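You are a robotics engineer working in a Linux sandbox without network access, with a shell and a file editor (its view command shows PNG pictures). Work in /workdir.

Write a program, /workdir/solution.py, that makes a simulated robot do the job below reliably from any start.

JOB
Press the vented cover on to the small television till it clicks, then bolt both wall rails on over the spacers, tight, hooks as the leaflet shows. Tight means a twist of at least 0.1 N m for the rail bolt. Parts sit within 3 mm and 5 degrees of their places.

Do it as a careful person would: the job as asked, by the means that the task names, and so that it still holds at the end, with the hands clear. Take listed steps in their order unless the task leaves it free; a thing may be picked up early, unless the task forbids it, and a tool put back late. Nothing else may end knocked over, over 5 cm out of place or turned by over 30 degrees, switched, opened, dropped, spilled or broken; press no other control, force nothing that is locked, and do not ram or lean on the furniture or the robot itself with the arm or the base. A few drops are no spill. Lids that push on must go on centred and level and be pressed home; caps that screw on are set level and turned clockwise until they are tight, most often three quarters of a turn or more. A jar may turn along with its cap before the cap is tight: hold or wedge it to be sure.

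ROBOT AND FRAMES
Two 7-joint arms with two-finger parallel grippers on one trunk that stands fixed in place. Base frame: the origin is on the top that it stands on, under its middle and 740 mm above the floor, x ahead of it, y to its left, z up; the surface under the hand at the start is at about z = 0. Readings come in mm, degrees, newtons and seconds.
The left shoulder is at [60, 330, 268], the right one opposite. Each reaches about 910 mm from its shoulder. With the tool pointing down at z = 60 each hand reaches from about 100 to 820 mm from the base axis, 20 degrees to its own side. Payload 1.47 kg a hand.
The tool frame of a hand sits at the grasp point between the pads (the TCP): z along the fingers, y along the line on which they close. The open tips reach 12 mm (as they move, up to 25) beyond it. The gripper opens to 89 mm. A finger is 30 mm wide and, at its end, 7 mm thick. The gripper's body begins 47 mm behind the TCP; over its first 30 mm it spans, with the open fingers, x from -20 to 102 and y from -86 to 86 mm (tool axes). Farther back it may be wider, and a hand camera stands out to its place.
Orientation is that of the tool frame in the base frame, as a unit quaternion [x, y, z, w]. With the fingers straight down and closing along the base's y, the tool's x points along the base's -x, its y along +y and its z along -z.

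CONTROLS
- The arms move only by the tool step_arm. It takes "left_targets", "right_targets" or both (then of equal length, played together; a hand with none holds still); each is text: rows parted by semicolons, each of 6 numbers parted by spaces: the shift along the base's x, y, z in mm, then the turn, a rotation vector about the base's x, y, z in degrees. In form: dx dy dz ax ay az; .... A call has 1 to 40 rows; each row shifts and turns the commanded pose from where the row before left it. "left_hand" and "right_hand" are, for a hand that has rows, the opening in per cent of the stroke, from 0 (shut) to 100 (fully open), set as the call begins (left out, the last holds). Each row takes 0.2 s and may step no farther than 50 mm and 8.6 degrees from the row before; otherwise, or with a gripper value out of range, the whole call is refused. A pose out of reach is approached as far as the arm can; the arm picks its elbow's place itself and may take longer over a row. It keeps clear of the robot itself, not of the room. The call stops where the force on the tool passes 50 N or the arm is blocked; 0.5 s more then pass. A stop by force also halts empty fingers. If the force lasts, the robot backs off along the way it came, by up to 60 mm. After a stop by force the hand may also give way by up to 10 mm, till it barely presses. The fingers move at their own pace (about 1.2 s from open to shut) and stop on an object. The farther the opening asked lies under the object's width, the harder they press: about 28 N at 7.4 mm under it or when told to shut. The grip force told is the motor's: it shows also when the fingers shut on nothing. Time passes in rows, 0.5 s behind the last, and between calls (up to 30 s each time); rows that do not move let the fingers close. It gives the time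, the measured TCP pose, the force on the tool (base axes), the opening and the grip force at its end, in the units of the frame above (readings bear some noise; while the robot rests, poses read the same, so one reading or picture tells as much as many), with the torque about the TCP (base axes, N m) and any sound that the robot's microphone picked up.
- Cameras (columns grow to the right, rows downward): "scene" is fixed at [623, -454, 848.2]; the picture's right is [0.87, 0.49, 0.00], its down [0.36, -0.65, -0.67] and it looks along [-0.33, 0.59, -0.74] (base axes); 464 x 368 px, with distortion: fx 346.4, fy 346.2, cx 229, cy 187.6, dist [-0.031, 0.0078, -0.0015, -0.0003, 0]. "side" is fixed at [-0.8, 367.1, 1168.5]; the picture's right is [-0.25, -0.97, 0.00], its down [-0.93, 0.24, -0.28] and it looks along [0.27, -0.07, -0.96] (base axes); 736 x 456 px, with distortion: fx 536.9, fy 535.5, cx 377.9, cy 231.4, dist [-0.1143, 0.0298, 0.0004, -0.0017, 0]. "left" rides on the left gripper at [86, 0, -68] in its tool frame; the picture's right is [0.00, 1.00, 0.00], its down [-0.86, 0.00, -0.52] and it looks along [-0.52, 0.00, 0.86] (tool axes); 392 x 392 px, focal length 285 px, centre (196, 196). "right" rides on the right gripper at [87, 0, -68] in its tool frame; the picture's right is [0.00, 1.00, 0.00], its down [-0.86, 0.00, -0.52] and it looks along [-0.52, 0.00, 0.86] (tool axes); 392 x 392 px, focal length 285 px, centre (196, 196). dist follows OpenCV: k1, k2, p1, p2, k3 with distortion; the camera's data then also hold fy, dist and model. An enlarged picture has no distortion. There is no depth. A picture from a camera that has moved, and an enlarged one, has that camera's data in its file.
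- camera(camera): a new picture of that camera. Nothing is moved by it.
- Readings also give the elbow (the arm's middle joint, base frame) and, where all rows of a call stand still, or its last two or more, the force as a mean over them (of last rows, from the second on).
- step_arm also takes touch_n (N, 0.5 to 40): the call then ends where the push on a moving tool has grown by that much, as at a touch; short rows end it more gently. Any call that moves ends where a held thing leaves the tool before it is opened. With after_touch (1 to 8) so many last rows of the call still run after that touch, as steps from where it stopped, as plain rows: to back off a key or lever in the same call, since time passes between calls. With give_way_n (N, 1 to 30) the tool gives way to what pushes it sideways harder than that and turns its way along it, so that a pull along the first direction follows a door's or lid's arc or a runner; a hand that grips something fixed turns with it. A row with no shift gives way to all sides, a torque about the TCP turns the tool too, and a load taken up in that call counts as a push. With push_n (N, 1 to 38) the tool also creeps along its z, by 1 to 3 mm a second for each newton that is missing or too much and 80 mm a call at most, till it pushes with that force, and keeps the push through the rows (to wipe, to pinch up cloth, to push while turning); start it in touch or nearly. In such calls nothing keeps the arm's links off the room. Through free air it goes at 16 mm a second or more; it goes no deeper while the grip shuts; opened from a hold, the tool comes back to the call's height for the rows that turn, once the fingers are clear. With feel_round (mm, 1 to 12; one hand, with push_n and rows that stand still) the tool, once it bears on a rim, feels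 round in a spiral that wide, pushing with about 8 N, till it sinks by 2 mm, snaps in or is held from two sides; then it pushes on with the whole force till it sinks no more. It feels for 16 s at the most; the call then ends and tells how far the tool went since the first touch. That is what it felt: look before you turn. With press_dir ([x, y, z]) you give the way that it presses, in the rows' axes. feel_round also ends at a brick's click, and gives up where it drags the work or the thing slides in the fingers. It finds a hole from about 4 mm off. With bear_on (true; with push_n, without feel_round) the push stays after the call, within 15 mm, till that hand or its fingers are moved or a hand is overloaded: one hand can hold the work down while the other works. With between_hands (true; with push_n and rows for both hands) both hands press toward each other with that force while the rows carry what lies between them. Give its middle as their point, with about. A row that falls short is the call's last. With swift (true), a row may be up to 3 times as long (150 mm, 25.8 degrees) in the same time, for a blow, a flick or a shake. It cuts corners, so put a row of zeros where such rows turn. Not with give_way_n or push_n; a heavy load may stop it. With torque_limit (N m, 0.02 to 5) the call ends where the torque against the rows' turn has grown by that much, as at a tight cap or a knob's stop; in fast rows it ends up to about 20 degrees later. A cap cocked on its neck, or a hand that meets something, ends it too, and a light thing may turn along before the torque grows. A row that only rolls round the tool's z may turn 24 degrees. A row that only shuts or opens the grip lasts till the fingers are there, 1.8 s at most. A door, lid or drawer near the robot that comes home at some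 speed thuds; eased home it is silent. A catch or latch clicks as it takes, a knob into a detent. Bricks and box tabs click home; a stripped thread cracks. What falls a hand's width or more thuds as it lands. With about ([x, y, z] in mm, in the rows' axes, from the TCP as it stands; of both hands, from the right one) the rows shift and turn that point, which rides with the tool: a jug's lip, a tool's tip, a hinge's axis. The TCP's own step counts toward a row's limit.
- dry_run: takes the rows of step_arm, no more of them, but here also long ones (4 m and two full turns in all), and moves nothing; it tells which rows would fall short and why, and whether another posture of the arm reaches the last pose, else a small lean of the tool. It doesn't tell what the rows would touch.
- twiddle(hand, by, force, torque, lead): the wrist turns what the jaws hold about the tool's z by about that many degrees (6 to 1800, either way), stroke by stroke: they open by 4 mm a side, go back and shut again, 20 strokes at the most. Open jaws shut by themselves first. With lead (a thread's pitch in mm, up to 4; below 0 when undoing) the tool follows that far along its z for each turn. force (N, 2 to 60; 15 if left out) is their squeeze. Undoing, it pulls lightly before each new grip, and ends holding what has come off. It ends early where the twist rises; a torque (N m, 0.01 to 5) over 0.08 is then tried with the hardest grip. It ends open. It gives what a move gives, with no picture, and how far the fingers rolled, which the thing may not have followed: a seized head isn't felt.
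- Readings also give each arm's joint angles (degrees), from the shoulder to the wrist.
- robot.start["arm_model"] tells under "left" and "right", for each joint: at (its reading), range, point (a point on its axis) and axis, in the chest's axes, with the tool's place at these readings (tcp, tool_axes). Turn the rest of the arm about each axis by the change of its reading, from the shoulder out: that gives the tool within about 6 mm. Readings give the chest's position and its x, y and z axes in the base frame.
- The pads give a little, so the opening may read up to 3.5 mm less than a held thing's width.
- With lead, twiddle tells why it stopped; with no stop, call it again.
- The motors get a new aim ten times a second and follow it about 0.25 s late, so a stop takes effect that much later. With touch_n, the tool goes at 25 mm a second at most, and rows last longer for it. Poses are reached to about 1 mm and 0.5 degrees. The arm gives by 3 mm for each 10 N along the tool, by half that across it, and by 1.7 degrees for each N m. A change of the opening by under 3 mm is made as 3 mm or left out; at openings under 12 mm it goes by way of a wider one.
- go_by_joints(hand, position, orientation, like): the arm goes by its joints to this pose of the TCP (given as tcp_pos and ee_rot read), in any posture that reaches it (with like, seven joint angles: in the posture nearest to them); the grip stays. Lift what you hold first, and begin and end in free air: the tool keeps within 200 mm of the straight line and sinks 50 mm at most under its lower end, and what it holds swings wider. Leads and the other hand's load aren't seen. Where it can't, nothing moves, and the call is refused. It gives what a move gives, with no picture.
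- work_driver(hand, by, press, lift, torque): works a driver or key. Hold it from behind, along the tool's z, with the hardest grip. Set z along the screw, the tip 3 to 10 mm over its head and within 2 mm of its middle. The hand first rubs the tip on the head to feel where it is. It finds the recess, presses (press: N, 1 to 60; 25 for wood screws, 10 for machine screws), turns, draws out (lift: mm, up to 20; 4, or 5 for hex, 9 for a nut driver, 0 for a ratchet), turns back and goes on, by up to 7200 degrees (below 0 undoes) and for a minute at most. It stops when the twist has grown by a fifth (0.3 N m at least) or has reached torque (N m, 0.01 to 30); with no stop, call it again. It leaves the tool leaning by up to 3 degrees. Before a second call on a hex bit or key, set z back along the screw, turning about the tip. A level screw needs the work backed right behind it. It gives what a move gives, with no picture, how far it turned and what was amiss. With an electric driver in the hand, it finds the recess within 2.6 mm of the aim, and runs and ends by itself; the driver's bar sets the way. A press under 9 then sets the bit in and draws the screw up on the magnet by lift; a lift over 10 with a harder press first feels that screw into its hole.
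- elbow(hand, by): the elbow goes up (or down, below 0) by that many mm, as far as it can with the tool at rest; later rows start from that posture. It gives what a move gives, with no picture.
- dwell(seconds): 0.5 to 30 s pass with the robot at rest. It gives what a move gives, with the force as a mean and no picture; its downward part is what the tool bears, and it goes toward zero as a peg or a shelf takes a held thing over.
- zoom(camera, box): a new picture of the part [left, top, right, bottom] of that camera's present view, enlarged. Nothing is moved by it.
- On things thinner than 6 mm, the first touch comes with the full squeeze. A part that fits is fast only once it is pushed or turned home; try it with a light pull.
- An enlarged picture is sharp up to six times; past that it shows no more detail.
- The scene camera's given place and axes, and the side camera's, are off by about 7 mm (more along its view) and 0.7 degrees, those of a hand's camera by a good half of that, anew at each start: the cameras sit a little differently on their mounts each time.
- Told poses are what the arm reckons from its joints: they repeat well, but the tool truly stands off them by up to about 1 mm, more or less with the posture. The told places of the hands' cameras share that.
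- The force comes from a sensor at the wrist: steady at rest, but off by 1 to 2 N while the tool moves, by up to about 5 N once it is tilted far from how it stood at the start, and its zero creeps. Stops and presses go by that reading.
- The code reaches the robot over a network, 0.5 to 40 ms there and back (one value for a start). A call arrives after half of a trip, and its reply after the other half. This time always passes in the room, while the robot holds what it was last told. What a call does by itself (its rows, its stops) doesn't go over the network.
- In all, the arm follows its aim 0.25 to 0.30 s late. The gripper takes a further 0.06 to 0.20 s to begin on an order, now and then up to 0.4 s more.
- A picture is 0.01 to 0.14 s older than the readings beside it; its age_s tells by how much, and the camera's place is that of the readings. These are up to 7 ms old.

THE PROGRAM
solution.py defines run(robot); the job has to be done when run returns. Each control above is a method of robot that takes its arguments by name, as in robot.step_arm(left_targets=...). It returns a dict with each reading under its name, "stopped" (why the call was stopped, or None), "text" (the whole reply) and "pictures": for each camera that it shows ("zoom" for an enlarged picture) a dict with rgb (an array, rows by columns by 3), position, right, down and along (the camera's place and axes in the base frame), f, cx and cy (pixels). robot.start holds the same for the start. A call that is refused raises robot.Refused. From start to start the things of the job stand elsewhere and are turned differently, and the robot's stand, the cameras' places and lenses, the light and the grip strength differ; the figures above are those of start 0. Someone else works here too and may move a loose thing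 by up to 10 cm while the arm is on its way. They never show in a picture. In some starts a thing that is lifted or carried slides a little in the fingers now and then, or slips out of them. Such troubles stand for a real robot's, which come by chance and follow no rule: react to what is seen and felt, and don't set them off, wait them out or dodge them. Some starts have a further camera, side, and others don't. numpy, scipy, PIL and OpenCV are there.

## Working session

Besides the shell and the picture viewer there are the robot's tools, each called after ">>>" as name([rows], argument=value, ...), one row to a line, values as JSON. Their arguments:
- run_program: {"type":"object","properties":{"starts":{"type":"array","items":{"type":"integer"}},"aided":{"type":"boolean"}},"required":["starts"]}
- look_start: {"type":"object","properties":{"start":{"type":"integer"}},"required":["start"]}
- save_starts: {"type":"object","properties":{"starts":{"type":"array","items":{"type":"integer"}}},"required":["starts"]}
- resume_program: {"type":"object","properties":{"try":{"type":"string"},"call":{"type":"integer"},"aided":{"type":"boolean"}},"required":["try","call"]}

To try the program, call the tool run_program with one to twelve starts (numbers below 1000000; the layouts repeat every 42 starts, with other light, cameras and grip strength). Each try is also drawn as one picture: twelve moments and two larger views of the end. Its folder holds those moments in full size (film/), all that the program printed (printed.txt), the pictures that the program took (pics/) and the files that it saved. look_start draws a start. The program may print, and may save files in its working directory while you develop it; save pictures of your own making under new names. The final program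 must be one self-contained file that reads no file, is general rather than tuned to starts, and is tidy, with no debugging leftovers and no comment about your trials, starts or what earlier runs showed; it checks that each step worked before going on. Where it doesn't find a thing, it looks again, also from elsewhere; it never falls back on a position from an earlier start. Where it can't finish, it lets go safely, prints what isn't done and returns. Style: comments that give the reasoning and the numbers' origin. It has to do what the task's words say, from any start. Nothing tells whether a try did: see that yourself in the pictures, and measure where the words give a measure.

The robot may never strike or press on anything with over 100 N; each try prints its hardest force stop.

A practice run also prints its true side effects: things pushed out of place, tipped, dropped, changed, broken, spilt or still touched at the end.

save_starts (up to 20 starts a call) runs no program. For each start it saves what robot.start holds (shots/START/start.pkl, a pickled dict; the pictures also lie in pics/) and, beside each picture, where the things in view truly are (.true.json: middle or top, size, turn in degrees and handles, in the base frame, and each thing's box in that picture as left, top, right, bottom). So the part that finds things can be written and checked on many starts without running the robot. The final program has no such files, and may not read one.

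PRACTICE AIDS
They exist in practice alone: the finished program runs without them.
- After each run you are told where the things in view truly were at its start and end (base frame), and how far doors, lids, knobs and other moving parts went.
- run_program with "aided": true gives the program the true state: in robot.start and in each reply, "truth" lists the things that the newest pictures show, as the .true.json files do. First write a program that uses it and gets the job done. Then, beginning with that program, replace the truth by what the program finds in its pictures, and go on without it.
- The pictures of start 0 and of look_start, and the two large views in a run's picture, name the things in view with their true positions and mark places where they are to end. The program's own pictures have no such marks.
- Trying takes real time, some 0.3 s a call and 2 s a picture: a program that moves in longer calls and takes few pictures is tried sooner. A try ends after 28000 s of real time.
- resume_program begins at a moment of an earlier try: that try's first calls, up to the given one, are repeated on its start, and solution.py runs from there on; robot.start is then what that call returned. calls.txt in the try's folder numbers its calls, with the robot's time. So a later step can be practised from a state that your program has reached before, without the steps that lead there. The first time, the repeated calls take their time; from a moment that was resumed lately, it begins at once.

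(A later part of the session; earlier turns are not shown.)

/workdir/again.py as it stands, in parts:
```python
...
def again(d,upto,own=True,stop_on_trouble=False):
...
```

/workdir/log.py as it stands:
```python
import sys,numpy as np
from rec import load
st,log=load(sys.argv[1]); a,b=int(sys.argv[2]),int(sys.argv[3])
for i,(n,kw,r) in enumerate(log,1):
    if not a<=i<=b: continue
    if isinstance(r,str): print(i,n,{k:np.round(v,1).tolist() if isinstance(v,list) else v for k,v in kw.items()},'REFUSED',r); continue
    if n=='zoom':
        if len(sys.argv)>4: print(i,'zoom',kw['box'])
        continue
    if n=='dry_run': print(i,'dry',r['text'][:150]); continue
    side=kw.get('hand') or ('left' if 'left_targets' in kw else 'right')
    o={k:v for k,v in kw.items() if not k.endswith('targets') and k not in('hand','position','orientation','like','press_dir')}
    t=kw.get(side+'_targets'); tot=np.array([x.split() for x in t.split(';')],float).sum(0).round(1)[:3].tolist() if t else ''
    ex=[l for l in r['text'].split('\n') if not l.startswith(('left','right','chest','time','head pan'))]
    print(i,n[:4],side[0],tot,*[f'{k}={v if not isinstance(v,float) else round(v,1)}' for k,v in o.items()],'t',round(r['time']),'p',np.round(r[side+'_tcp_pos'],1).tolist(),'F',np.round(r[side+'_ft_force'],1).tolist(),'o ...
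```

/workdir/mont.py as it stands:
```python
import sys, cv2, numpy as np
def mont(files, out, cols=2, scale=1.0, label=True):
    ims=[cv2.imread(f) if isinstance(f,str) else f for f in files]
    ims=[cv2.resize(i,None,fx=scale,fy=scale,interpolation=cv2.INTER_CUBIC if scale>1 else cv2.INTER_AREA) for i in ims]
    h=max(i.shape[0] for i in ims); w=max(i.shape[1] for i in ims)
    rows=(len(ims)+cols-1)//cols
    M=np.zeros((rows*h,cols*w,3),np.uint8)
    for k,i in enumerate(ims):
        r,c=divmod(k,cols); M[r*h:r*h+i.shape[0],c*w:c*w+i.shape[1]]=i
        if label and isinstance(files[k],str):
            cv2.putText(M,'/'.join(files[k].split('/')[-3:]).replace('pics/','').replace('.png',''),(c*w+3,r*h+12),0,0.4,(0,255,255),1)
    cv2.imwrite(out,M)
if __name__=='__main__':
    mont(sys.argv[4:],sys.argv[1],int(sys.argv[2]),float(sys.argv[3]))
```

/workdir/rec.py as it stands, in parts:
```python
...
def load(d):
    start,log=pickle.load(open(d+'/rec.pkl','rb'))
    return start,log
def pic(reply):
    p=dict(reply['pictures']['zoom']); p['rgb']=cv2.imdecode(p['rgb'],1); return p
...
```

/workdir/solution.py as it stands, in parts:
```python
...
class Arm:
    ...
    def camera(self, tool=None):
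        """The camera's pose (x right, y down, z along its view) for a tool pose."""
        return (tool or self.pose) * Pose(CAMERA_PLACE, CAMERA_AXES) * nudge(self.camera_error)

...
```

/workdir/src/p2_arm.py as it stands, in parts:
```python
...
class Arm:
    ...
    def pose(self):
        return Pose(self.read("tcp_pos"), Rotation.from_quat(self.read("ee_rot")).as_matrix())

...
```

View /workdir/v/a.png

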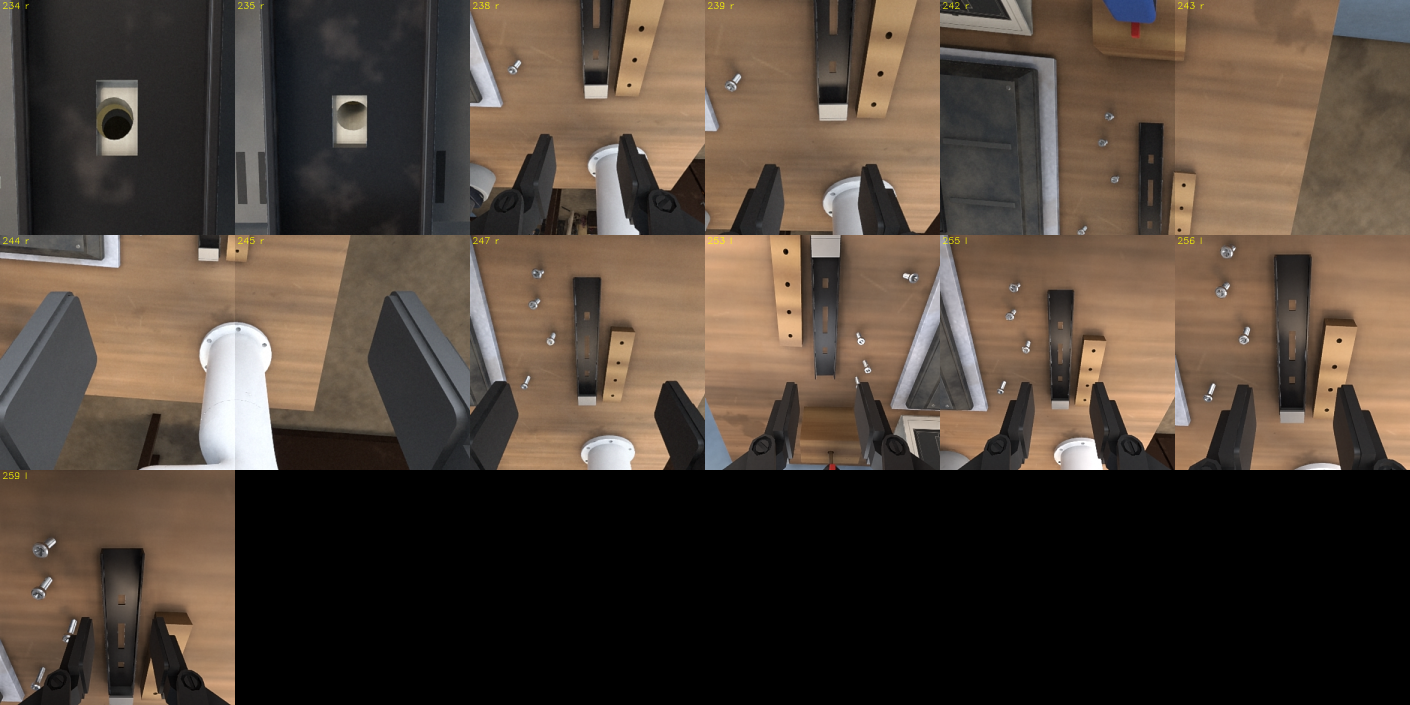

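```bash
cd /workdir && cat > /tmp/c2.py <<'E'
import sys; sys.path.insert(0,'/workdir')
from again import *
for n in (245,247,253,255):
    m,job=again('runs/021_start112',n)
    print(n,[(t.kind,t.pose.p.round(1).tolist(),round(t.pose.yaw,1)) for t in job.room.things if t.kind in('rail','other','bolt block') and not t.fitted])
E
python3 /tmp/c2.py; grep "^253 truth" runs/021_start112/notes.txt | grep -o "('all rail[^)]*)"
```

```text
245 [('other', [557.2, 493.4, 0.0], 85.1), ('bolt block', [308.7, -315.6, 0.0], 0.0), ('rail', [341.2, -266.9, 0.0], -177.0)]
247 [('other', [557.2, 493.4, 0.0], 85.1), ('bolt block', [308.5, -316.1, 0.0], 0.0), ('rail', [323.9, -267.7, 0.0], -177.0)]
253 [('other', [557.2, 493.4, 0.0], 85.1), ('bolt block', [309.1, -312.7, 0.0], 0.0), ('rail', [341.5, -266.6, 0.0], -177.0)]
255 [('other', [557.2, 493.4, 0.0], 85.1), ('bolt block', [309.1, -313.2, 0.0], 177.0), ('rail', [340.9, -266.6, 0.0], -177.1)]
('all rail', [350.0, 160.0, 82.0], -90.0, 0)
('all rail', [342.0, -267.0, 13.0], 93.0, 0)
```

```bash
cd /workdir && awk '$1>=296 && $1<=303 || $1>=340 && $1<=375' runs/021_start113/notes.txt | cut -c1-130; echo; awk '$1>=120 && $1<=140' runs/021_start120/notes.txt | cut -c1-200;  python3 log.py runs/021_start120 122 136; python3 - <<'E'
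import sys; sys.path.insert(0,'/workdir')
from rec import *
from mont import mont
ims=[]
for d,sel in (('113',[299,300,349,350]),('120',range(120,137))):
    st,log=load('runs/021_start'+d)
    for i in sel:
        n,kw,r=log[i-1]
        if n=='zoom':
            im=pic(r)['rgb'][...,::-1].copy(); cv2.putText(im,f"{d}:{i}",(3,14),0,0.5,(0,255,255),1); ims.append(im)
mont(ims,'v/a.png',5,0.7)
E
```

```text
300 measure bolt 0.94 [-0.3 -0.2  0. ]
301 TROUBLE fit_bolt (2,) the hand has no room at the bolt
301 truth [('l spacer', [250.0, 109.0, 62.0], -14.0, 0), ('l spacer', [350.0, 210.0, 62.0], -10.0, 0), ('l spacer', [350.0, 110.0,
343 grip bolt right 10.8 [-0.3  0.3  0.1] 30
344 in hand bolt 0 [-1.6 -0.6  0. ] 0.0 0.7
344 peek bolt off(tool) [ 1.   0.2 -0.6] tilt 1 0.2 yaw 
346 in hand bolt 1 [ 0.  -0.1 -0.2] 1.1 0.66
346 peek bolt off(tool) [ 1.6  0.9 -0.3] tilt 1 0.2 yaw 
349 in hand bolt 1 [0.  0.1 0.2] -2.1 0.95
349 peek bolt off(tool) [ 1.1  0.6 -0.7] tilt 1 0.2 yaw 
350   slot 0.5 0.39 [1.8 0.5]
350 TROUBLE fit_bolt (3,) the slot for the bolt is not where it was
350 truth [('l spacer', [250.0, 109.0, 62.0], -14.0, 0), ('l spacer', [350.0, 210.0, 62.0], -10.0, 0), ('l spacer', [350.0, 110.0,
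364   ring 0.97 1.98
364 mark 0 bolt [-0.1  0.1]
365   ring 0.97 2.2
365 mark 1 bolt [-0.4  0.3]
366   ring 0.85 2.26
366 mark 2 bolt [-0.1 -0.1]
367   slot 0.96 0.96 [-0.3  0.3]
367 mark 3 rail [0.3 0.5]
367 again 0.71 4 [ 0.3 -0.4  0. ] 0.0
374 in hand bolt 1 [0.  0.1 0.3] -2.0 0.96
374 peek bolt off(tool) [ 0.9  1.2 -0.4] tilt 1 0.3 yaw 
375   slot 0.65 0.75 [0.6 0.1]

130 TROUBLE fit_spacer (1,) the spacer is not between the fingers
130 truth [('l spacer', [389.0, 371.0, 7.0], 75.0, 0), ('l spacer', [154.0, 51.0, 7.0], -139.0, 0), ('l spacer', [451.0, 320.0, 7.0], -122.0, 0), ('l spacer', [301.0, -240.0, 62.0], 55.0, 0), ('all ra
135 measure spacer 1.0 [-0.4 -0.2  0. ]
138 measure spacer 1.0 [0.2 0.7 0. ]
122 step l [-0.2, -0.5, -0.0] t 142 p [466.3, 368.8, 61.0] F [-0.1, -0.2, -0.1] o 29.1
123 step l [-0.1, -0.3, -0.0] t 143 p [465.6, 367.4, 61.0] F [-0.1, -0.3, -0.2] o 29.1
124 step l [0.2, 0.3, -0.0] t 144 p [465.7, 367.4, 61.0] F [0.0, -0.4, -0.2] o 29.1
125 step l [0.0, 0.0, -30.0] touch_n=7 t 146 p [466.1, 367.9, 31.2] F [0.0, -0.3, -0.1] o 29.1
126 step l [0.0, 0.0, 0.0] left_hand=0.0 t 148 p [466.1, 367.8, 31.1] F [0.0, -0.3, -0.1] o 0.0
127 step l [0.0, 0.0, 0.0] left_hand=31.5 t 149 p [466.1, 367.8, 31.0] F [0.1, -0.3, -0.2] o 28.1
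128 step l [0.0, 0.0, 30.0] t 150 p [466.5, 368.2, 60.8] F [0.0, -0.2, -0.3] o 28.1
129 step l [0.0, -0.4, 60.0] t 151 p [466.6, 367.6, 121.2] F [0.2, -0.2, -0.2] o 28.1
131 step l [0.0, 0.0, 8.0] t 153 p [466.3, 367.7, 129.1] F [0.3, -0.4, -0.3] o 28.1
132 step l [0.0, 0.0, 13.8] t 154 p [466.5, 368.3, 143.3] F [0.1, -0.3, -0.2] o 28.1
133 go_b l  t 156 p [450.6, 318.8, 121.0] F [0.1, -0.4, -0.1] o 28.1
136 dry every row is in reach
```

View /workdir/v/a.png

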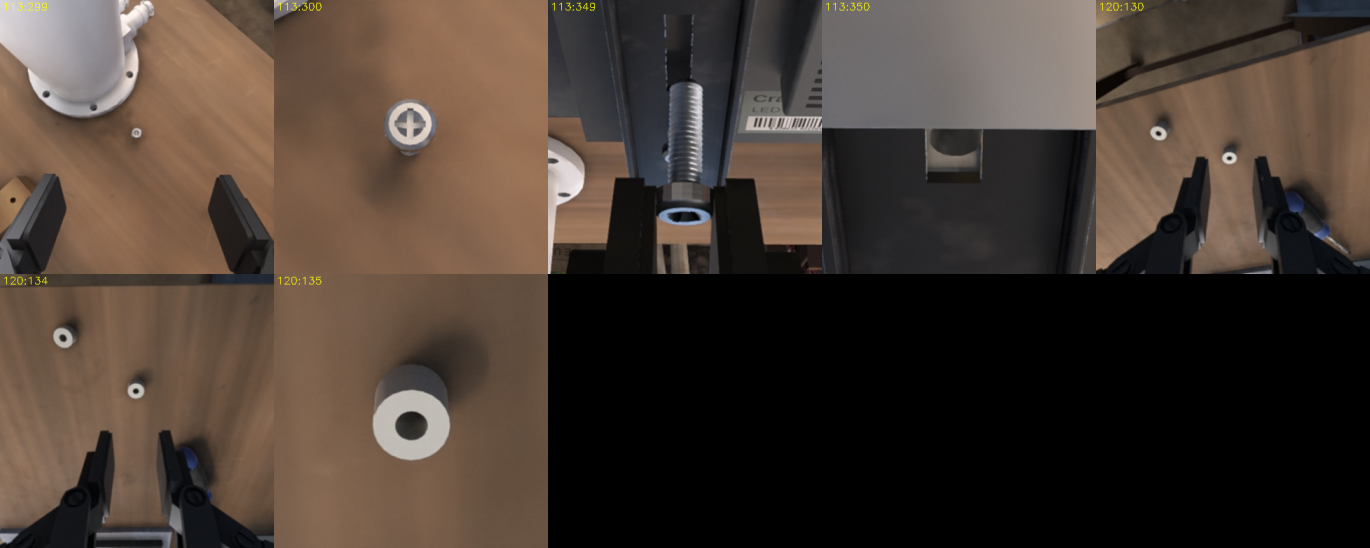

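```bash
cd /workdir && awk '$1>=168 && $1<=215' runs/021_start121/notes.txt | cut -c1-230; python3 log.py runs/021_start121 174 187;  python3 log.py runs/021_start121 205 213; python3 rec.py runs/021_start121 6 0.6 "[*range(170,186),*range(197,214)]"
```

```text
168 in hand spacer 0 [0.3 0.  0. ] 0.0 0.89
168 peek spacer off(tool) [ 1.1  0.  -0.6] tilt 1 0.1 yaw 
170 in hand spacer 1 [-0.  0.  0.] -0.6 0.79
170 peek spacer off(tool) [ 0.9 -0.5 -1. ] tilt 1 0.1 yaw 
172 in hand spacer 1 [ 0. -0.  0.] -0.5 0.87
172 peek spacer off(tool) [ 1.2 -0.1 -0.7] tilt 1 0.2 yaw 
173   ring 1.0 1.03
173 mark 2 boss [ 0.2 -0.6]
179 spacer touch 4.1
180 spacer felt -0.2
183   ring 1.0 0.98
183 mark 2 spacer [-1.5  1.3]
185 TROUBLE fit_spacer (2,) the spacer does not sit in its well
185 truth [('l spacer', [299.0, 160.0, 62.0], 28.0, 0), ('l spacer', [299.0, 262.0, 63.0], 12.0, 5), ('l spacer', [400.0, 160.0, 62.0], 106.0, 0), ('l spacer', [480.0, 468.0, 7.0], -171.0, 0), ('all rail', [328.0, -78.0, 13.0], -8
197   ring 1.0 1.16
197 mark 0 spacer [-0.1 -1. ]
198   ring 1.0 1.47
198 mark 1 spacer [ 1.2 -0.2]
199   ring 1.0 1.1
199 mark 2 boss [-0.8 -0.1]
200   ring 1.0 0.89
200 mark 3 boss [-0.6  1. ]
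200 again 0.64 4 [-1.1  1.   0. ] -0.5
206 in hand spacer 1 [ 0.  -0.1  0. ] 2.1 0.67
206 peek spacer off(tool) [ 0.9  0.4 -1.4] tilt 4 0.2 yaw 
207   ring 1.0 1.03
207 mark 2 boss [1.3 0.2]
209 spacer touch 4.5
210 spacer felt -0.1
213   ring 1.0 1.04
213 mark 2 spacer [-0.6  0.6]
174 step l [0.2, -0.6, -38.0] t 199 p [303.0, 261.2, 102.2] F [1.6, 0.4, 1.4] o 15.2
175 step l [-0.2, -0.3, -0.1] t 200 p [303.0, 261.3, 102.3] F [1.4, 0.5, 1.5] o 15.2
176 step l [-0.1, -0.3, -0.1] t 201 p [302.1, 260.0, 102.3] F [1.7, 0.5, 1.4] o 15.2
177 step l [0.3, 0.3, -0.1] t 202 p [303.2, 260.1, 102.4] F [1.7, 0.5, 1.3] o 15.2
178 step l [-0.2, 0.3, -0.1] t 203 p [303.1, 261.4, 102.1] F [1.7, 0.5, 1.4] o 15.2
179 step l [0.0, 0.0, -13.5] touch_n=3 t 206 p [302.7, 261.3, 94.2] F [1.3, 0.2, 1.4] o 15.2 stopped in row 10 (left hand): the force on the tool changed by as much as was asked; the commanded pose now l
180 step l [0.0, 0.0, 0.0] push_n=6 feel_round=3 t 214 p [300.3, 262.9, 89.9] F [2.3, 0.3, 1.7] o 15.2 the left tool went since the first touch: [-2.7, 1.7, -3.9] stopped in row 4 (left hand): it sank and bears again, or is held from two sides; the commanded pose is now th
181 step l [0.0, 0.0, 0.0] left_hand=29.3 t 215 p [300.2, 262.9, 89.9] F [1.9, 0.3, 1.2] o 26.1
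182 step l [0.0, 0.0, 40.0] t 216 p [299.8, 263.0, 129.4] F [1.8, 0.3, 1.3] o 26.1
184 step l [0.5, -0.1, -39.5] touch_n=7 t 219 p [300.2, 263.3, 90.4] F [1.6, 0.4, 1.3] o 26.1
185 step l [0.0, 0.0, 0.0] left_hand=0.0 t 220 p [300.1, 263.3, 90.5] F [1.4, 0.3, 1.9] o 15.2
186 step l [0.0, 0.0, 8.0] t 222 p [300.5, 262.6, 97.9] F [2.0, 0.3, 1.2] o 15.2
187 step l [0.0, 0.0, 54.6] t 224 p [300.9, 262.7, 152.5] F [1.7, 0.5, 1.2] o 15.2
205 go_b l  t 242 p [301.3, 262.1, 139.4] F [1.5, 0.5, 1.3] o 15.2
208 step l [1.3, 0.2, -38.0] t 243 p [302.4, 262.2, 102.2] F [1.7, 0.4, 1.3] o 15.2
209 step l [0.0, 0.0, -13.6] touch_n=3 t 246 p [303.0, 262.5, 94.6] F [1.5, 0.3, 1.8] o 15.2 stopped in row 10 (left hand): the force on the tool changed by as much as was asked; the commanded pose now l
210 step l [0.0, 0.0, 0.0] push_n=6 feel_round=3 t 255 p [300.3, 263.3, 90.0] F [1.9, 0.3, 1.9] o 14.9 the left tool went since the first touch: [-2.7, 1.1, -4.6] stopped in row 4 (left hand): it sank and bears again, or is held from two sides; the commanded pose is now th
211 step l [0.0, 0.0, 0.0] left_hand=29.3 t 256 p [300.3, 263.3, 89.9] F [1.6, 0.2, 1.3] o 26.1
212 step l [0.0, 0.0, 40.0] t 258 p [300.2, 263.4, 129.7] F [1.6, 0.4, 1.3] o 26.1
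11
```

View /workdir/v/a.png

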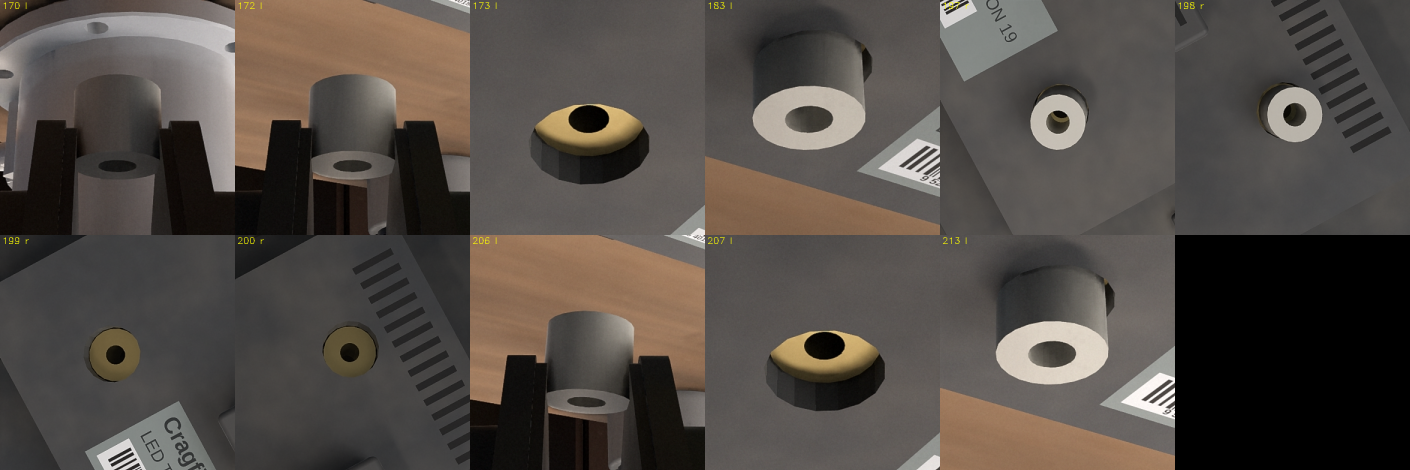

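```bash
cd /workdir && awk '$1>=195' runs/021_start116/notes.txt | grep -v "peek\|in hand\|  ring\|measure" | cut -c1-110; python3 log.py runs/021_start116 345 372; ls runs/021_start116
```

```text
198 rail touch 0.1
201   slot 0.85 1.0 [-0.4  0.4]
202   slot 1.0 1.0 [-0.3 -0.3]
202 rail error (array([-0.4,  0. ]), -0.43)
214 grip rail right 34.1 [0.1 0.2 0. ] 0
220 mark 0 spacer [-0.2  0.7]
223 rail touch 0.6
226   slot 1.0 1.0 [-0.1  0.1]
227   slot 1.0 0.93 [-0.3  0.7]
227 rail error (array([-0.2,  0.4]), 0.38)
237 grip bolt right 10.9 [ 0.2 -0.5  0.2] 0
244   slot 0.93 1.0 [-0.3  0.3]
250 bolt touch 2.6 [-0.6  1.4]
253 mark 0 bolt [-0.9  0.3]
263 grip bolt right 10.9 [-0.2 -0.2  0.2] 0
270   slot 0.8 1.0 [-0.4  1. ]
276 bolt touch 3.0 [-0.3  0.6]
282 bolt touch 2 2.8
285 mark 1 bolt [-1.   0.6]
295 grip bolt right 10.4 [ 0.1 -0.4 -0.1] 20
303   slot 0.7 1.0 [0.6 0.5]
305 bolt touch 1.0 [-1.9  0.6]
308 mark 2 bolt [-1.7  0.9]
321 grip bolt right 10.9 [0.7 0.3 0.3] 20
328   slot 1.0 1.0 [-0.1  0. ]
330 bolt touch 2.7 [-2.3  1.6]
333 mark 3 bolt [-2.   1.1]
341 grip driver right 42.1 [-0.3  0.2 -0. ] 0
347 mark 0 bolt [-1.5  0.8]
349 drive 0.0 3.7 [-1.  -2.2] [-0.02 -0.01  0.09] ['heard: click', 'stopped: the twist has grown']
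354 mark 1 bolt [-1.5  1. ]
356 drive 0.0 3.4 [-0.  -3.7] [ 0.06 -0.09  0.1 ] ['heard: click', 'stopped: the twist has grown']
361 mark 2 bolt [-2.   0.8]
363 drive 0.0 3.7 [1.1 0.3] [ 0.01 -0.08  0.11] ['heard: click', 'stopped: the twist has grown']
368 mark 3 bolt [-1.5  0.9]
370 drive 0.0 3.4 [1.  0.5] [ 0.06 -0.1   0.12] ['heard: click', 'stopped: the twist has grown']
376 hole [0.8 0.3 0. ]
379 home 3.3019413014201007
345 go_b r  t 413 p [299.4, -40.2, 290.5] F [0.2, 0.1, -3.3] o 42.1
348 step r [-1.5, 0.8, -24.0] t 414 p [298.4, -39.8, 266.5] F [0.3, 0.1, -3.4] o 42.1
349 work r  by=3600 press=12 lift=4 t 442 p [298.8, -40.9, 252.0] F [0.6, 0.7, -5.7] o 42.1 heard: click turned: 0.0 stopped: the twist has grown
350 step r [0.0, 0.0, 7.0] t 445 p [299.0, -40.9, 259.3] F [0.3, 0.0, -3.1] o 42.1
351 step r [0.0, 0.0, 30.0] t 447 p [299.0, -41.0, 289.9] F [0.1, 0.1, -3.0] o 42.1
352 go_b r  t 449 p [399.1, -40.0, 290.7] F [-0.1, 0.5, -3.5] o 42.1
355 step r [-1.5, 1.0, -24.0] t 451 p [399.0, -39.1, 266.4] F [-0.1, 0.1, -3.3] o 42.1
356 work r  by=3600 press=12 lift=4 t 472 p [399.8, -42.1, 252.3] F [0.2, 0.5, -5.5] o 42.1 heard: click turned: 0.0 stopped: the twist has grown
357 step r [0.0, 0.0, 7.0] t 475 p [399.9, -41.8, 259.8] F [0.5, 0.2, -3.3] o 42.1
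358 step r [0.0, 0.0, 30.0] t 477 p [400.0, -41.9, 289.8] F [0.2, 0.2, -3.1] o 42.1
359 go_b r  t 478 p [300.0, 60.1, 291.0] F [0.3, 0.2, -3.2] o 42.1
362 step r [-2.0, 0.8, -24.0] t 479 p [298.0, 60.2, 267.0] F [-0.2, 0.5, -3.1] o 42.1
363 work r  by=3600 press=12 lift=4 t 513 p [296.4, 62.8, 252.0] F [0.0, 0.6, -5.2] o 42.1 heard: click turned: 0.0 stopped: the twist has grown
364 step r [-0.1, 0.1, 7.0] t 516 p [296.7, 62.7, 259.6] F [0.0, 0.2, -3.4] o 42.1
365 step r [0.0, 0.0, 30.0] t 518 p [296.7, 62.4, 289.3] F [-0.1, 0.0, -3.1] o 42.1
366 go_b r  t 520 p [398.7, 60.3, 291.0] F [0.0, 0.0, -3.2] o 42.1
369 step r [-1.5, 0.9, -24.0] t 522 p [398.1, 61.1, 266.7] F [-0.2, 0.0, -3.3] o 42.1
370 work r  by=3600 press=12 lift=4 t 544 p [398.4, 61.7, 252.3] F [-0.1, 0.2, -5.0] o 42.1 heard: click turned: 0.0 stopped: the twist has grown
371 step r [-0.0, 0.0, 7.0] t 547 p [398.4, 61.7, 260.1] F [-0.2, 0.3, -3.2] o 42.1
372 step r [0.0, 0.0, 30.0] t 548 p [398.2, 61.7, 289.6] F [0.2, 0.1, -3.1] o 42.1
calls.txt
film
film.png
notes.txt
pics
printed.txt
rec.pkl
solution.py
```

```bash
cd /workdir && python3 log.py runs/020_start108 380 388 && cat > src/x_twist.py <<'E'
import numpy as np
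def run(robot):
    def show(tag,r):
        print(tag,np.round(r['right_wrist_torque'],3),np.round(r['right_ft_force'],1),np.round(r['right_joint angles'][6],1),[l for l in r['text'].split('\n') if l.startswith(('heard','stopped'))])
    def bolts():
        T=robot.camera(camera='right')['truth']; T=T['things'] if isinstance(T,dict) else T
        print('  ',[(t['centre'],t.get('yaw')) for t in T if t['name']=='rail bolt'])
    show('start',robot.start); bolts()
    show('dwell',robot.dwell(seconds=1))
    z='0 0 0 0 0 0'
    for k in range(6):
        show('cw',robot.step_arm(right_targets=f'0 0 0 0 0 -1.5;0 0 0 0 0 -1.5;{z};{z}'))
    bolts()
    for k in range(16):
        show('ccw',robot.step_arm(right_targets=f'0 0 0 0 0 1.5;0 0 0 0 0 1.5;{z};{z}'))
    bolts()
    show('up',robot.step_arm(right_targets=';'.join(['0 0 1 0 0 0']*12+[z,z])))
    bolts()
E
cp src/x_twist.py solution.py
```

```text
380 go_b r  t 439 p [251.1, 109.9, 290.8] F [-0.3, -0.4, -3.5] o 42.1
383 step r [1.0, -0.6, -24.0] t 441 p [250.1, 110.0, 267.4] F [-0.2, -0.3, -3.1] o 42.1
384 work r  by=3600 press=12 lift=4 t 466 p [249.8, 108.8, 252.8] F [0.0, -0.2, -5.9] o 42.1 heard: click turned: 0.0 stopped: the twist has grown
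386 step r [0.0, -0.0, 7.0] t 469 p [249.8, 108.9, 260.4] F [-0.1, -0.6, -3.5] o 42.1
387 step r [0.0, 0.0, 30.0] t 470 p [250.3, 108.9, 290.0] F [0.0, -0.3, -3.3] o 42.1
```

>>> resume_program(try="020_start108", call=384, aided=true)

```text
start 108: the program ran to its end; ended at 440 s after 28 calls; force stops 0; side effects: wt bolt0 is still touched; picture: runs/022_start108/film.png
truly, at the start (base frame, mm): rail spacer middle [388.0, 563.0, 7.0], turned 20.0 degrees; rail spacer middle [289.0, 717.0, 7.0], turned 137.0 degrees; rail spacer middle [382.0, 485.0, 7.0], turned -127.0 degrees; rail spacer middle [384.0, 432.0, 7.0], turned 9.0 degrees; short wall rail middle [285.0, -134.0, 13.0], turned -88.0 degrees; short wall rail middle [270.0, -205.0, 13.0], turned 87.0 degrees; vented cover middle [143.0, 500.0, 19.0], turned 93.0 degrees; rail bolt middle [197.0, -323.0, 13.0], turned -50.0 degrees; electric cross screwdriver middle [506.0, -166.0, 159.0], turned -112.0 degrees; cross screwdriver middle [473.0, 531.0, 15.0], turned -93.0 degrees; way bar (green end pushed in: it drives in; red: o middle [502.0, -165.0, 108.0], slid to 5.0 (shut -5.0, open 5.0); leaflet middle [581.0, 160.0, 133.0], turned -90.0 degrees; small television middle [307.0, 160.0, 33.0], turned -90.0 degrees; electric cross screwdriver shaft middle [507.0, -166.0, 55.0], turned to 0.0 degrees (shut 0.0, open 360.0); tool block middle [507.0, -167.0, 35.0], turned -112.0 degrees
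truly, at the end (base frame, mm): rail spacer middle [351.0, 110.0, 62.0], turned 34.0 degrees; rail spacer middle [251.0, 111.0, 62.0], turned 17.0 degrees; rail spacer middle [251.0, 211.0, 62.0], turned -38.0 degrees; rail spacer middle [351.0, 211.0, 62.0], turned -36.0 degrees; short wall rail middle [300.0, 111.0, 82.0], turned -90.0 degrees; short wall rail middle [300.0, 210.0, 82.0], turned -90.0 degrees; vented cover middle [301.0, 161.0, 56.0], turned -90.0 degrees; rail bolt middle [99.0, -122.0, 25.0], turned -141.0 degrees; rail bolt middle [351.0, 111.0, 67.0], turned -52.0 degrees; small television middle [308.0, 161.0, 33.0], turned -90.0 degrees; tool block middle [507.0, -167.0, 35.0], turned -112.0 degrees; electric cross screwdriver middle [506.0, -166.0, 159.0], turned -112.0 degrees
truly, parts that move: way bar (green end pushed in: it drives in; red: o slides from -5 (shut) to 5 (open) mm: 5 at the start, 5 to 5 on the way, 5 at the end; electric cross screwdriver shaft turns from 0 (shut) to 360 (open) degrees: 0 at the start, 0 to 0 on the way, 0 at the end
start [0.03 0.02 0.01] [ 0.  -0.5  0. ] 1.2 []
   [([101.0, -122.0, 13.0], -171.0), ([351.0, 111.0, 67.0], -52.0)]
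dwell [0.03 0.   0.01] [-0.2 -0.5 -0.2] 1.2 []
cw [0.04 0.04 0.01] [ 0.2 -0.3  0.2] 3.2 []
cw [0.03 0.02 0.01] [ 0.  -0.4  0.2] 5.3 []
cw [0.04 0.01 0.01] [-0.1 -0.5  0.1] 7.4 []
cw [-0.04 -0.01  0.02] [-0.3  0.  -0.2] 9.3 []
cw [0.01 0.02 0.01] [ 0.1 -0.3 -0.1] 11.2 []
cw [0.01 0.   0.  ] [-0.2 -0.4 -0.4] 13.3 []
   [([102.0, -122.0, 13.0], 171.0), ([351.0, 111.0, 67.0], -52.0)]
ccw [0.02 0.03 0.01] [ 0.  -0.4  0. ] 11.3 []
ccw [0.01 0.04 0.01] [ 0.  -0.4 -0.3] 9.1 []
ccw [-0.02  0.03  0.  ] [ 0.  -0.1 -0.2] 7.2 []
ccw [ 0.02  0.07 -0.01] [ 0.3 -0.4 -0.2] 5.1 []
ccw [0.02 0.08 0.01] [ 0.3 -0.5 -0.1] 3.9 []
ccw [0.03 0.02 0.02] [ 0.1 -0.6 -0.4] 1.9 []
ccw [-0.01 -0.02  0.02] [-0.3 -0.3  0. ] -0.1 []
ccw [-0.02  0.05  0.01] [ 0.1 -0.2 -0.3] -2.4 []
ccw [-0.02  0.01  0.02] [ 0.  -0.2 -0.2] -4.4 []
ccw [0.   0.04 0.02] [ 0.  -0.2  0. ] -6.4 []
ccw [-0.04  0.04  0.02] [ 0.1  0.1 -0.1] -8.3 []
ccw [0.01 0.02 0.02] [-0.1 -0.3  0. ] -10.5 []
ccw [-0.02  0.02  0.01] [-0.1  0.   0.3] -12.7 []
ccw [0.   0.03 0.02] [ 0.1 -0.3  0.1] -14.6 []
ccw [0.01 0.02 0.03] [ 0.  -0.3  0. ] -16.9 []
ccw [0.01 0.01 0.02] [-0.1 -0.3 -0.1] -18.7 []
   [([99.0, -121.0, 13.0], -141.0), ([351.0, 111.0, 67.0], -52.0)]
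up [0.   0.04 0.02] [ 0.1 -0.4 -0.4] -19.6 []
   [([99.0, -122.0, 25.0], -141.0), ([351.0, 111.0, 67.0], -52.0)]
```

```bash
cd /workdir && grep -n "work_driver" runs/020_start108/calls.txt | cut -c1-200
```

```text
420:420 465.9 s work_driver
430:430 497.2 s work_driver
440:440 530.8 s work_driver
474:474 581.3 s work_driver
```

>>> resume_program(try="020_start108", call=420, aided=true)

```text
start 108: the program ran to its end; ended at 501 s after 28 calls; force stops 0; side effects: wt drill power is still touched; picture: runs/023_start108/film.png
truly, at the start (base frame, mm): rail spacer middle [388.0, 563.0, 7.0], turned 20.0 degrees; rail spacer middle [289.0, 717.0, 7.0], turned 137.0 degrees; rail spacer middle [382.0, 485.0, 7.0], turned -127.0 degrees; rail spacer middle [384.0, 432.0, 7.0], turned 9.0 degrees; short wall rail middle [285.0, -134.0, 13.0], turned -88.0 degrees; short wall rail middle [270.0, -205.0, 13.0], turned 87.0 degrees; vented cover middle [143.0, 500.0, 19.0], turned 93.0 degrees; rail bolt middle [197.0, -323.0, 13.0], turned -50.0 degrees; electric cross screwdriver middle [506.0, -166.0, 159.0], turned -112.0 degrees; cross screwdriver middle [473.0, 531.0, 15.0], turned -93.0 degrees; way bar (green end pushed in: it drives in; red: o middle [502.0, -165.0, 108.0], slid to 5.0 (shut -5.0, open 5.0); leaflet middle [581.0, 160.0, 133.0], turned -90.0 degrees; small television middle [307.0, 160.0, 33.0], turned -90.0 degrees; electric cross screwdriver shaft middle [507.0, -166.0, 55.0], turned to 0.0 degrees (shut 0.0, open 360.0); tool block middle [507.0, -167.0, 35.0], turned -112.0 degrees
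truly, at the end (base frame, mm): short wall rail middle [300.0, 110.0, 82.0], turned -90.0 degrees; short wall rail middle [300.0, 210.0, 82.0], turned -90.0 degrees; vented cover middle [301.0, 161.0, 56.0], turned -90.0 degrees; rail bolt middle [251.0, 211.0, 67.0], turned 45.0 degrees; rail bolt middle [251.0, 111.0, 62.0], turned -106.0 degrees; rail bolt middle [351.0, 111.0, 67.0], turned -52.0 degrees; electric cross screwdriver middle [250.0, 110.0, 238.0], turned -29.0 degrees; way bar (green end pushed in: it drives in; red: o middle [248.0, 105.0, 187.0], slid to 5.0 (shut -5.0, open 5.0); electric cross screwdriver shaft middle [250.0, 110.0, 134.0], turned to -1935.2 degrees (shut 0.0, open 360.0); small television middle [308.0, 161.0, 33.0], turned -90.0 degrees; leaflet middle [581.0, 160.0, 133.0], turned -90.0 degrees; tool block middle [507.0, -167.0, 35.0], turned -112.0 degrees
truly, parts that move: way bar (green end pushed in: it drives in; red: o slides from -5 (shut) to 5 (open) mm: 5 at the start, 5 to 5 on the way, 5 at the end; electric cross screwdriver shaft turns from 0 (shut) to 360 (open) degrees: 0 at the start, -1941.7 to 0 on the way, -1935.2 at the end
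start [ 0.1  -0.04  0.1 ] [ 0.  -0.2 -5.9] 35.5 ['heard: click', 'stopped: the twist has grown']
   [([251.0, 211.0, 67.0], 45.0), ([251.0, 111.0, 62.0], -104.0), ([351.0, 111.0, 67.0], -52.0)]
dwell [ 0.05 -0.02  0.09] [-0.1 -0.3 -6.3] 35.6 []
cw [0.1  0.03 0.14] [ 0.1 -0.5 -6.6] 38.3 []
cw [0.04 0.04 0.31] [ 0.3 -0.1 -6.4] 41.3 []
cw [-0.02  0.03  0.42] [ 0.2  0.1 -6.1] 44.0 ['heard: click']
cw [0.01 0.08 0.01] [ 0.4 -0.3 -3.3] 47.5 []
cw [0.03 0.04 0.01] [ 0.2 -0.3 -3.4] 50.5 []
cw [0.08 0.03 0.01] [ 0.2 -0.5 -3.7] 53.8 []
   [([251.0, 211.0, 67.0], 45.0), ([251.0, 111.0, 62.0], -106.0), ([351.0, 111.0, 67.0], -52.0)]
ccw [0.02 0.01 0.  ] [ 0.1 -0.2 -3.4] 50.5 []
ccw [0.   0.02 0.02] [ 0.1 -0.2 -3.6] 47.9 []
ccw [0.06 0.05 0.  ] [ 0.3 -0.4 -3.7] 44.8 []
ccw [0.01 0.06 0.  ] [ 0.4 -0.2 -3.6] 41.5 []
ccw [-0.02  0.01  0.01] [ 0.   0.  -3.5] 38.7 []
ccw [ 0.07 -0.02  0.  ] [-0.1 -0.6 -3.2] 35.7 []
ccw [0.05 0.02 0.  ] [ 0.2 -0.4 -3.3] 32.7 []
ccw [0.05 0.06 0.  ] [ 0.5 -0.5 -3.7] 29.9 []
ccw [-0.01  0.07  0.01] [ 0.5 -0.1 -3.2] 27.0 []
ccw [-0.02 -0.04  0.  ] [-0.1  0.  -3.2] 24.0 []
ccw [0.02 0.01 0.01] [ 0.1 -0.3 -3.6] 21.1 []
ccw [0.02 0.04 0.01] [ 0.3 -0.4 -3.3] 18.1 []
ccw [-0.01 -0.08  0.  ] [ 0.2 -0.6 -3.2] 15.1 []
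ccw [-0.12 -0.02  0.  ] [ 0.4 -0.8 -3.3] 11.6 []
ccw [-0.08  0.03  0.01] [ 0.9 -1.  -2.9] 8.7 []
ccw [-0.15 -0.08  0.  ] [ 1.1 -1.  -2.4] 5.7 []
   [([251.0, 211.0, 67.0], 45.0), ([251.0, 111.0, 62.0], -106.0), ([351.0, 111.0, 67.0], -52.0)]
up [0.01 0.06 0.01] [ 0.2 -0.3 -3.5] 5.1 []
   [([251.0, 211.0, 67.0], 45.0), ([251.0, 111.0, 62.0], -106.0), ([351.0, 111.0, 67.0], -52.0)]
```

```bash
cd /workdir && cat > src/x_twist.py <<'E'
import numpy as np
def run(robot):
    def bolts():
        T=robot.camera(camera='right')['truth']; T=T['things'] if isinstance(T,dict) else T
        return [t.get('yaw') for t in T if t['name']=='rail bolt' and t['centre'][2]<65]
    def show(tag,r):
        print(tag,round(r['right_wrist_torque'][2],3),round(r['right_ft_force'][2],1),np.round(r['right_joint angles'][6],1),bolts(),[l[:12] for l in r['text'].split('\n') if l.startswith(('heard','stopped'))])
    show('start',robot.start)
    z='0 0 0 0 0 0'
    show('press',robot.step_arm(right_targets=f'0 0 -2 0 0 0;0 0 -2 0 0 0;0 0 -2 0 0 0;{z};{z}'))
    for k in range(26):
        show('ccw',robot.step_arm(right_targets=f'0 0 0 0 0 1;0 0 0 0 0 1;{z};{z}'))
E
cp src/x_twist.py solution.py
```

```text
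(no output)
```

>>> resume_program(try="020_start108", call=420, aided=true)

```text
start 108: the program ran to its end; ended at 504 s after 55 calls; force stops 0; side effects: wt drill power is still touched; picture: runs/024_start108/film.png
truly, at the start (base frame, mm): rail spacer middle [388.0, 563.0, 7.0], turned 20.0 degrees; rail spacer middle [289.0, 717.0, 7.0], turned 137.0 degrees; rail spacer middle [382.0, 485.0, 7.0], turned -127.0 degrees; rail spacer middle [384.0, 432.0, 7.0], turned 9.0 degrees; short wall rail middle [285.0, -134.0, 13.0], turned -88.0 degrees; short wall rail middle [270.0, -205.0, 13.0], turned 87.0 degrees; vented cover middle [143.0, 500.0, 19.0], turned 93.0 degrees; rail bolt middle [197.0, -323.0, 13.0], turned -50.0 degrees; electric cross screwdriver middle [506.0, -166.0, 159.0], turned -112.0 degrees; cross screwdriver middle [473.0, 531.0, 15.0], turned -93.0 degrees; way bar (green end pushed in: it drives in; red: o middle [502.0, -165.0, 108.0], slid to 5.0 (shut -5.0, open 5.0); leaflet middle [581.0, 160.0, 133.0], turned -90.0 degrees; small television middle [307.0, 160.0, 33.0], turned -90.0 degrees; electric cross screwdriver shaft middle [507.0, -166.0, 55.0], turned to 0.0 degrees (shut 0.0, open 360.0); tool block middle [507.0, -167.0, 35.0], turned -112.0 degrees
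truly, at the end (base frame, mm): rail spacer middle [351.0, 111.0, 62.0], turned 35.0 degrees; short wall rail middle [300.0, 111.0, 82.0], turned -89.0 degrees; short wall rail middle [300.0, 210.0, 82.0], turned -90.0 degrees; vented cover middle [301.0, 161.0, 56.0], turned -90.0 degrees; rail bolt middle [351.0, 211.0, 67.0], turned 114.0 degrees; rail bolt middle [251.0, 211.0, 67.0], turned 45.0 degrees; rail bolt middle [251.0, 111.0, 62.0], turned -67.0 degrees; rail bolt middle [351.0, 111.0, 67.0], turned -52.0 degrees; electric cross screwdriver middle [251.0, 111.0, 225.0], turned -7.0 degrees; way bar (green end pushed in: it drives in; red: o middle [250.0, 106.0, 174.0], slid to 5.0 (shut -5.0, open 5.0); electric cross screwdriver shaft middle [251.0, 111.0, 121.0], turned to -1943.5 degrees (shut 0.0, open 360.0); small television middle [308.0, 161.0, 33.0], turned -90.0 degrees; leaflet middle [581.0, 160.0, 133.0], turned -90.0 degrees; tool block middle [507.0, -167.0, 35.0], turned -112.0 degrees
truly, parts that move: way bar (green end pushed in: it drives in; red: o slides from -5 (shut) to 5 (open) mm: 5 at the start, 5 to 5 on the way, 5 at the end; electric cross screwdriver shaft turns from 0 (shut) to 360 (open) degrees: 0 at the start, -1943.5 to 0 on the way, -1943.5 at the end
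start 0.1 -5.9 35.5 [-104.0] ['heard: click', 'stopped: the']
press 0.05 5.1 35.8 [-104.0] []
ccw 0.02 4.8 33.4 [-105.0] ['heard: click']
ccw 0.02 5.2 32.2 [-105.0] []
ccw 0.01 4.9 29.3 [-105.0] []
ccw 0.0 5.2 27.6 [-105.0] []
ccw 0.0 4.8 25.9 [-105.0] []
ccw 0.0 5.5 23.8 [-105.0] []
ccw -0.15 5.0 22.2 [-104.0] []
ccw -0.37 5.2 20.2 [-103.0] []
ccw -0.41 5.2 18.7 [-101.0] []
ccw -0.37 5.2 16.7 [-99.0] []
ccw -0.33 5.2 14.6 [-97.0] []
ccw -0.34 5.3 13.0 [-95.0] []
ccw -0.4 4.7 10.8 [-93.0] []
ccw -0.35 4.9 8.7 [-91.0] []
ccw -0.35 5.3 6.9 [-89.0] []
ccw -0.34 5.1 4.9 [-87.0] []
ccw -0.32 5.2 2.8 [-85.0] []
ccw -0.3 4.8 0.7 [-83.0] []
ccw -0.26 4.7 -1.1 [-81.0] []
ccw -0.27 4.8 -3.4 [-79.0] []
ccw -0.26 4.8 -5.3 [-77.0] []
ccw -0.23 5.1 -6.9 [-75.0] []
ccw -0.25 4.1 -9.0 [-73.0] []
ccw -0.2 5.2 -11.4 [-71.0] []
ccw -0.19 5.2 -13.3 [-69.0] []
ccw -0.15 5.2 -15.6 [-67.0] []
```

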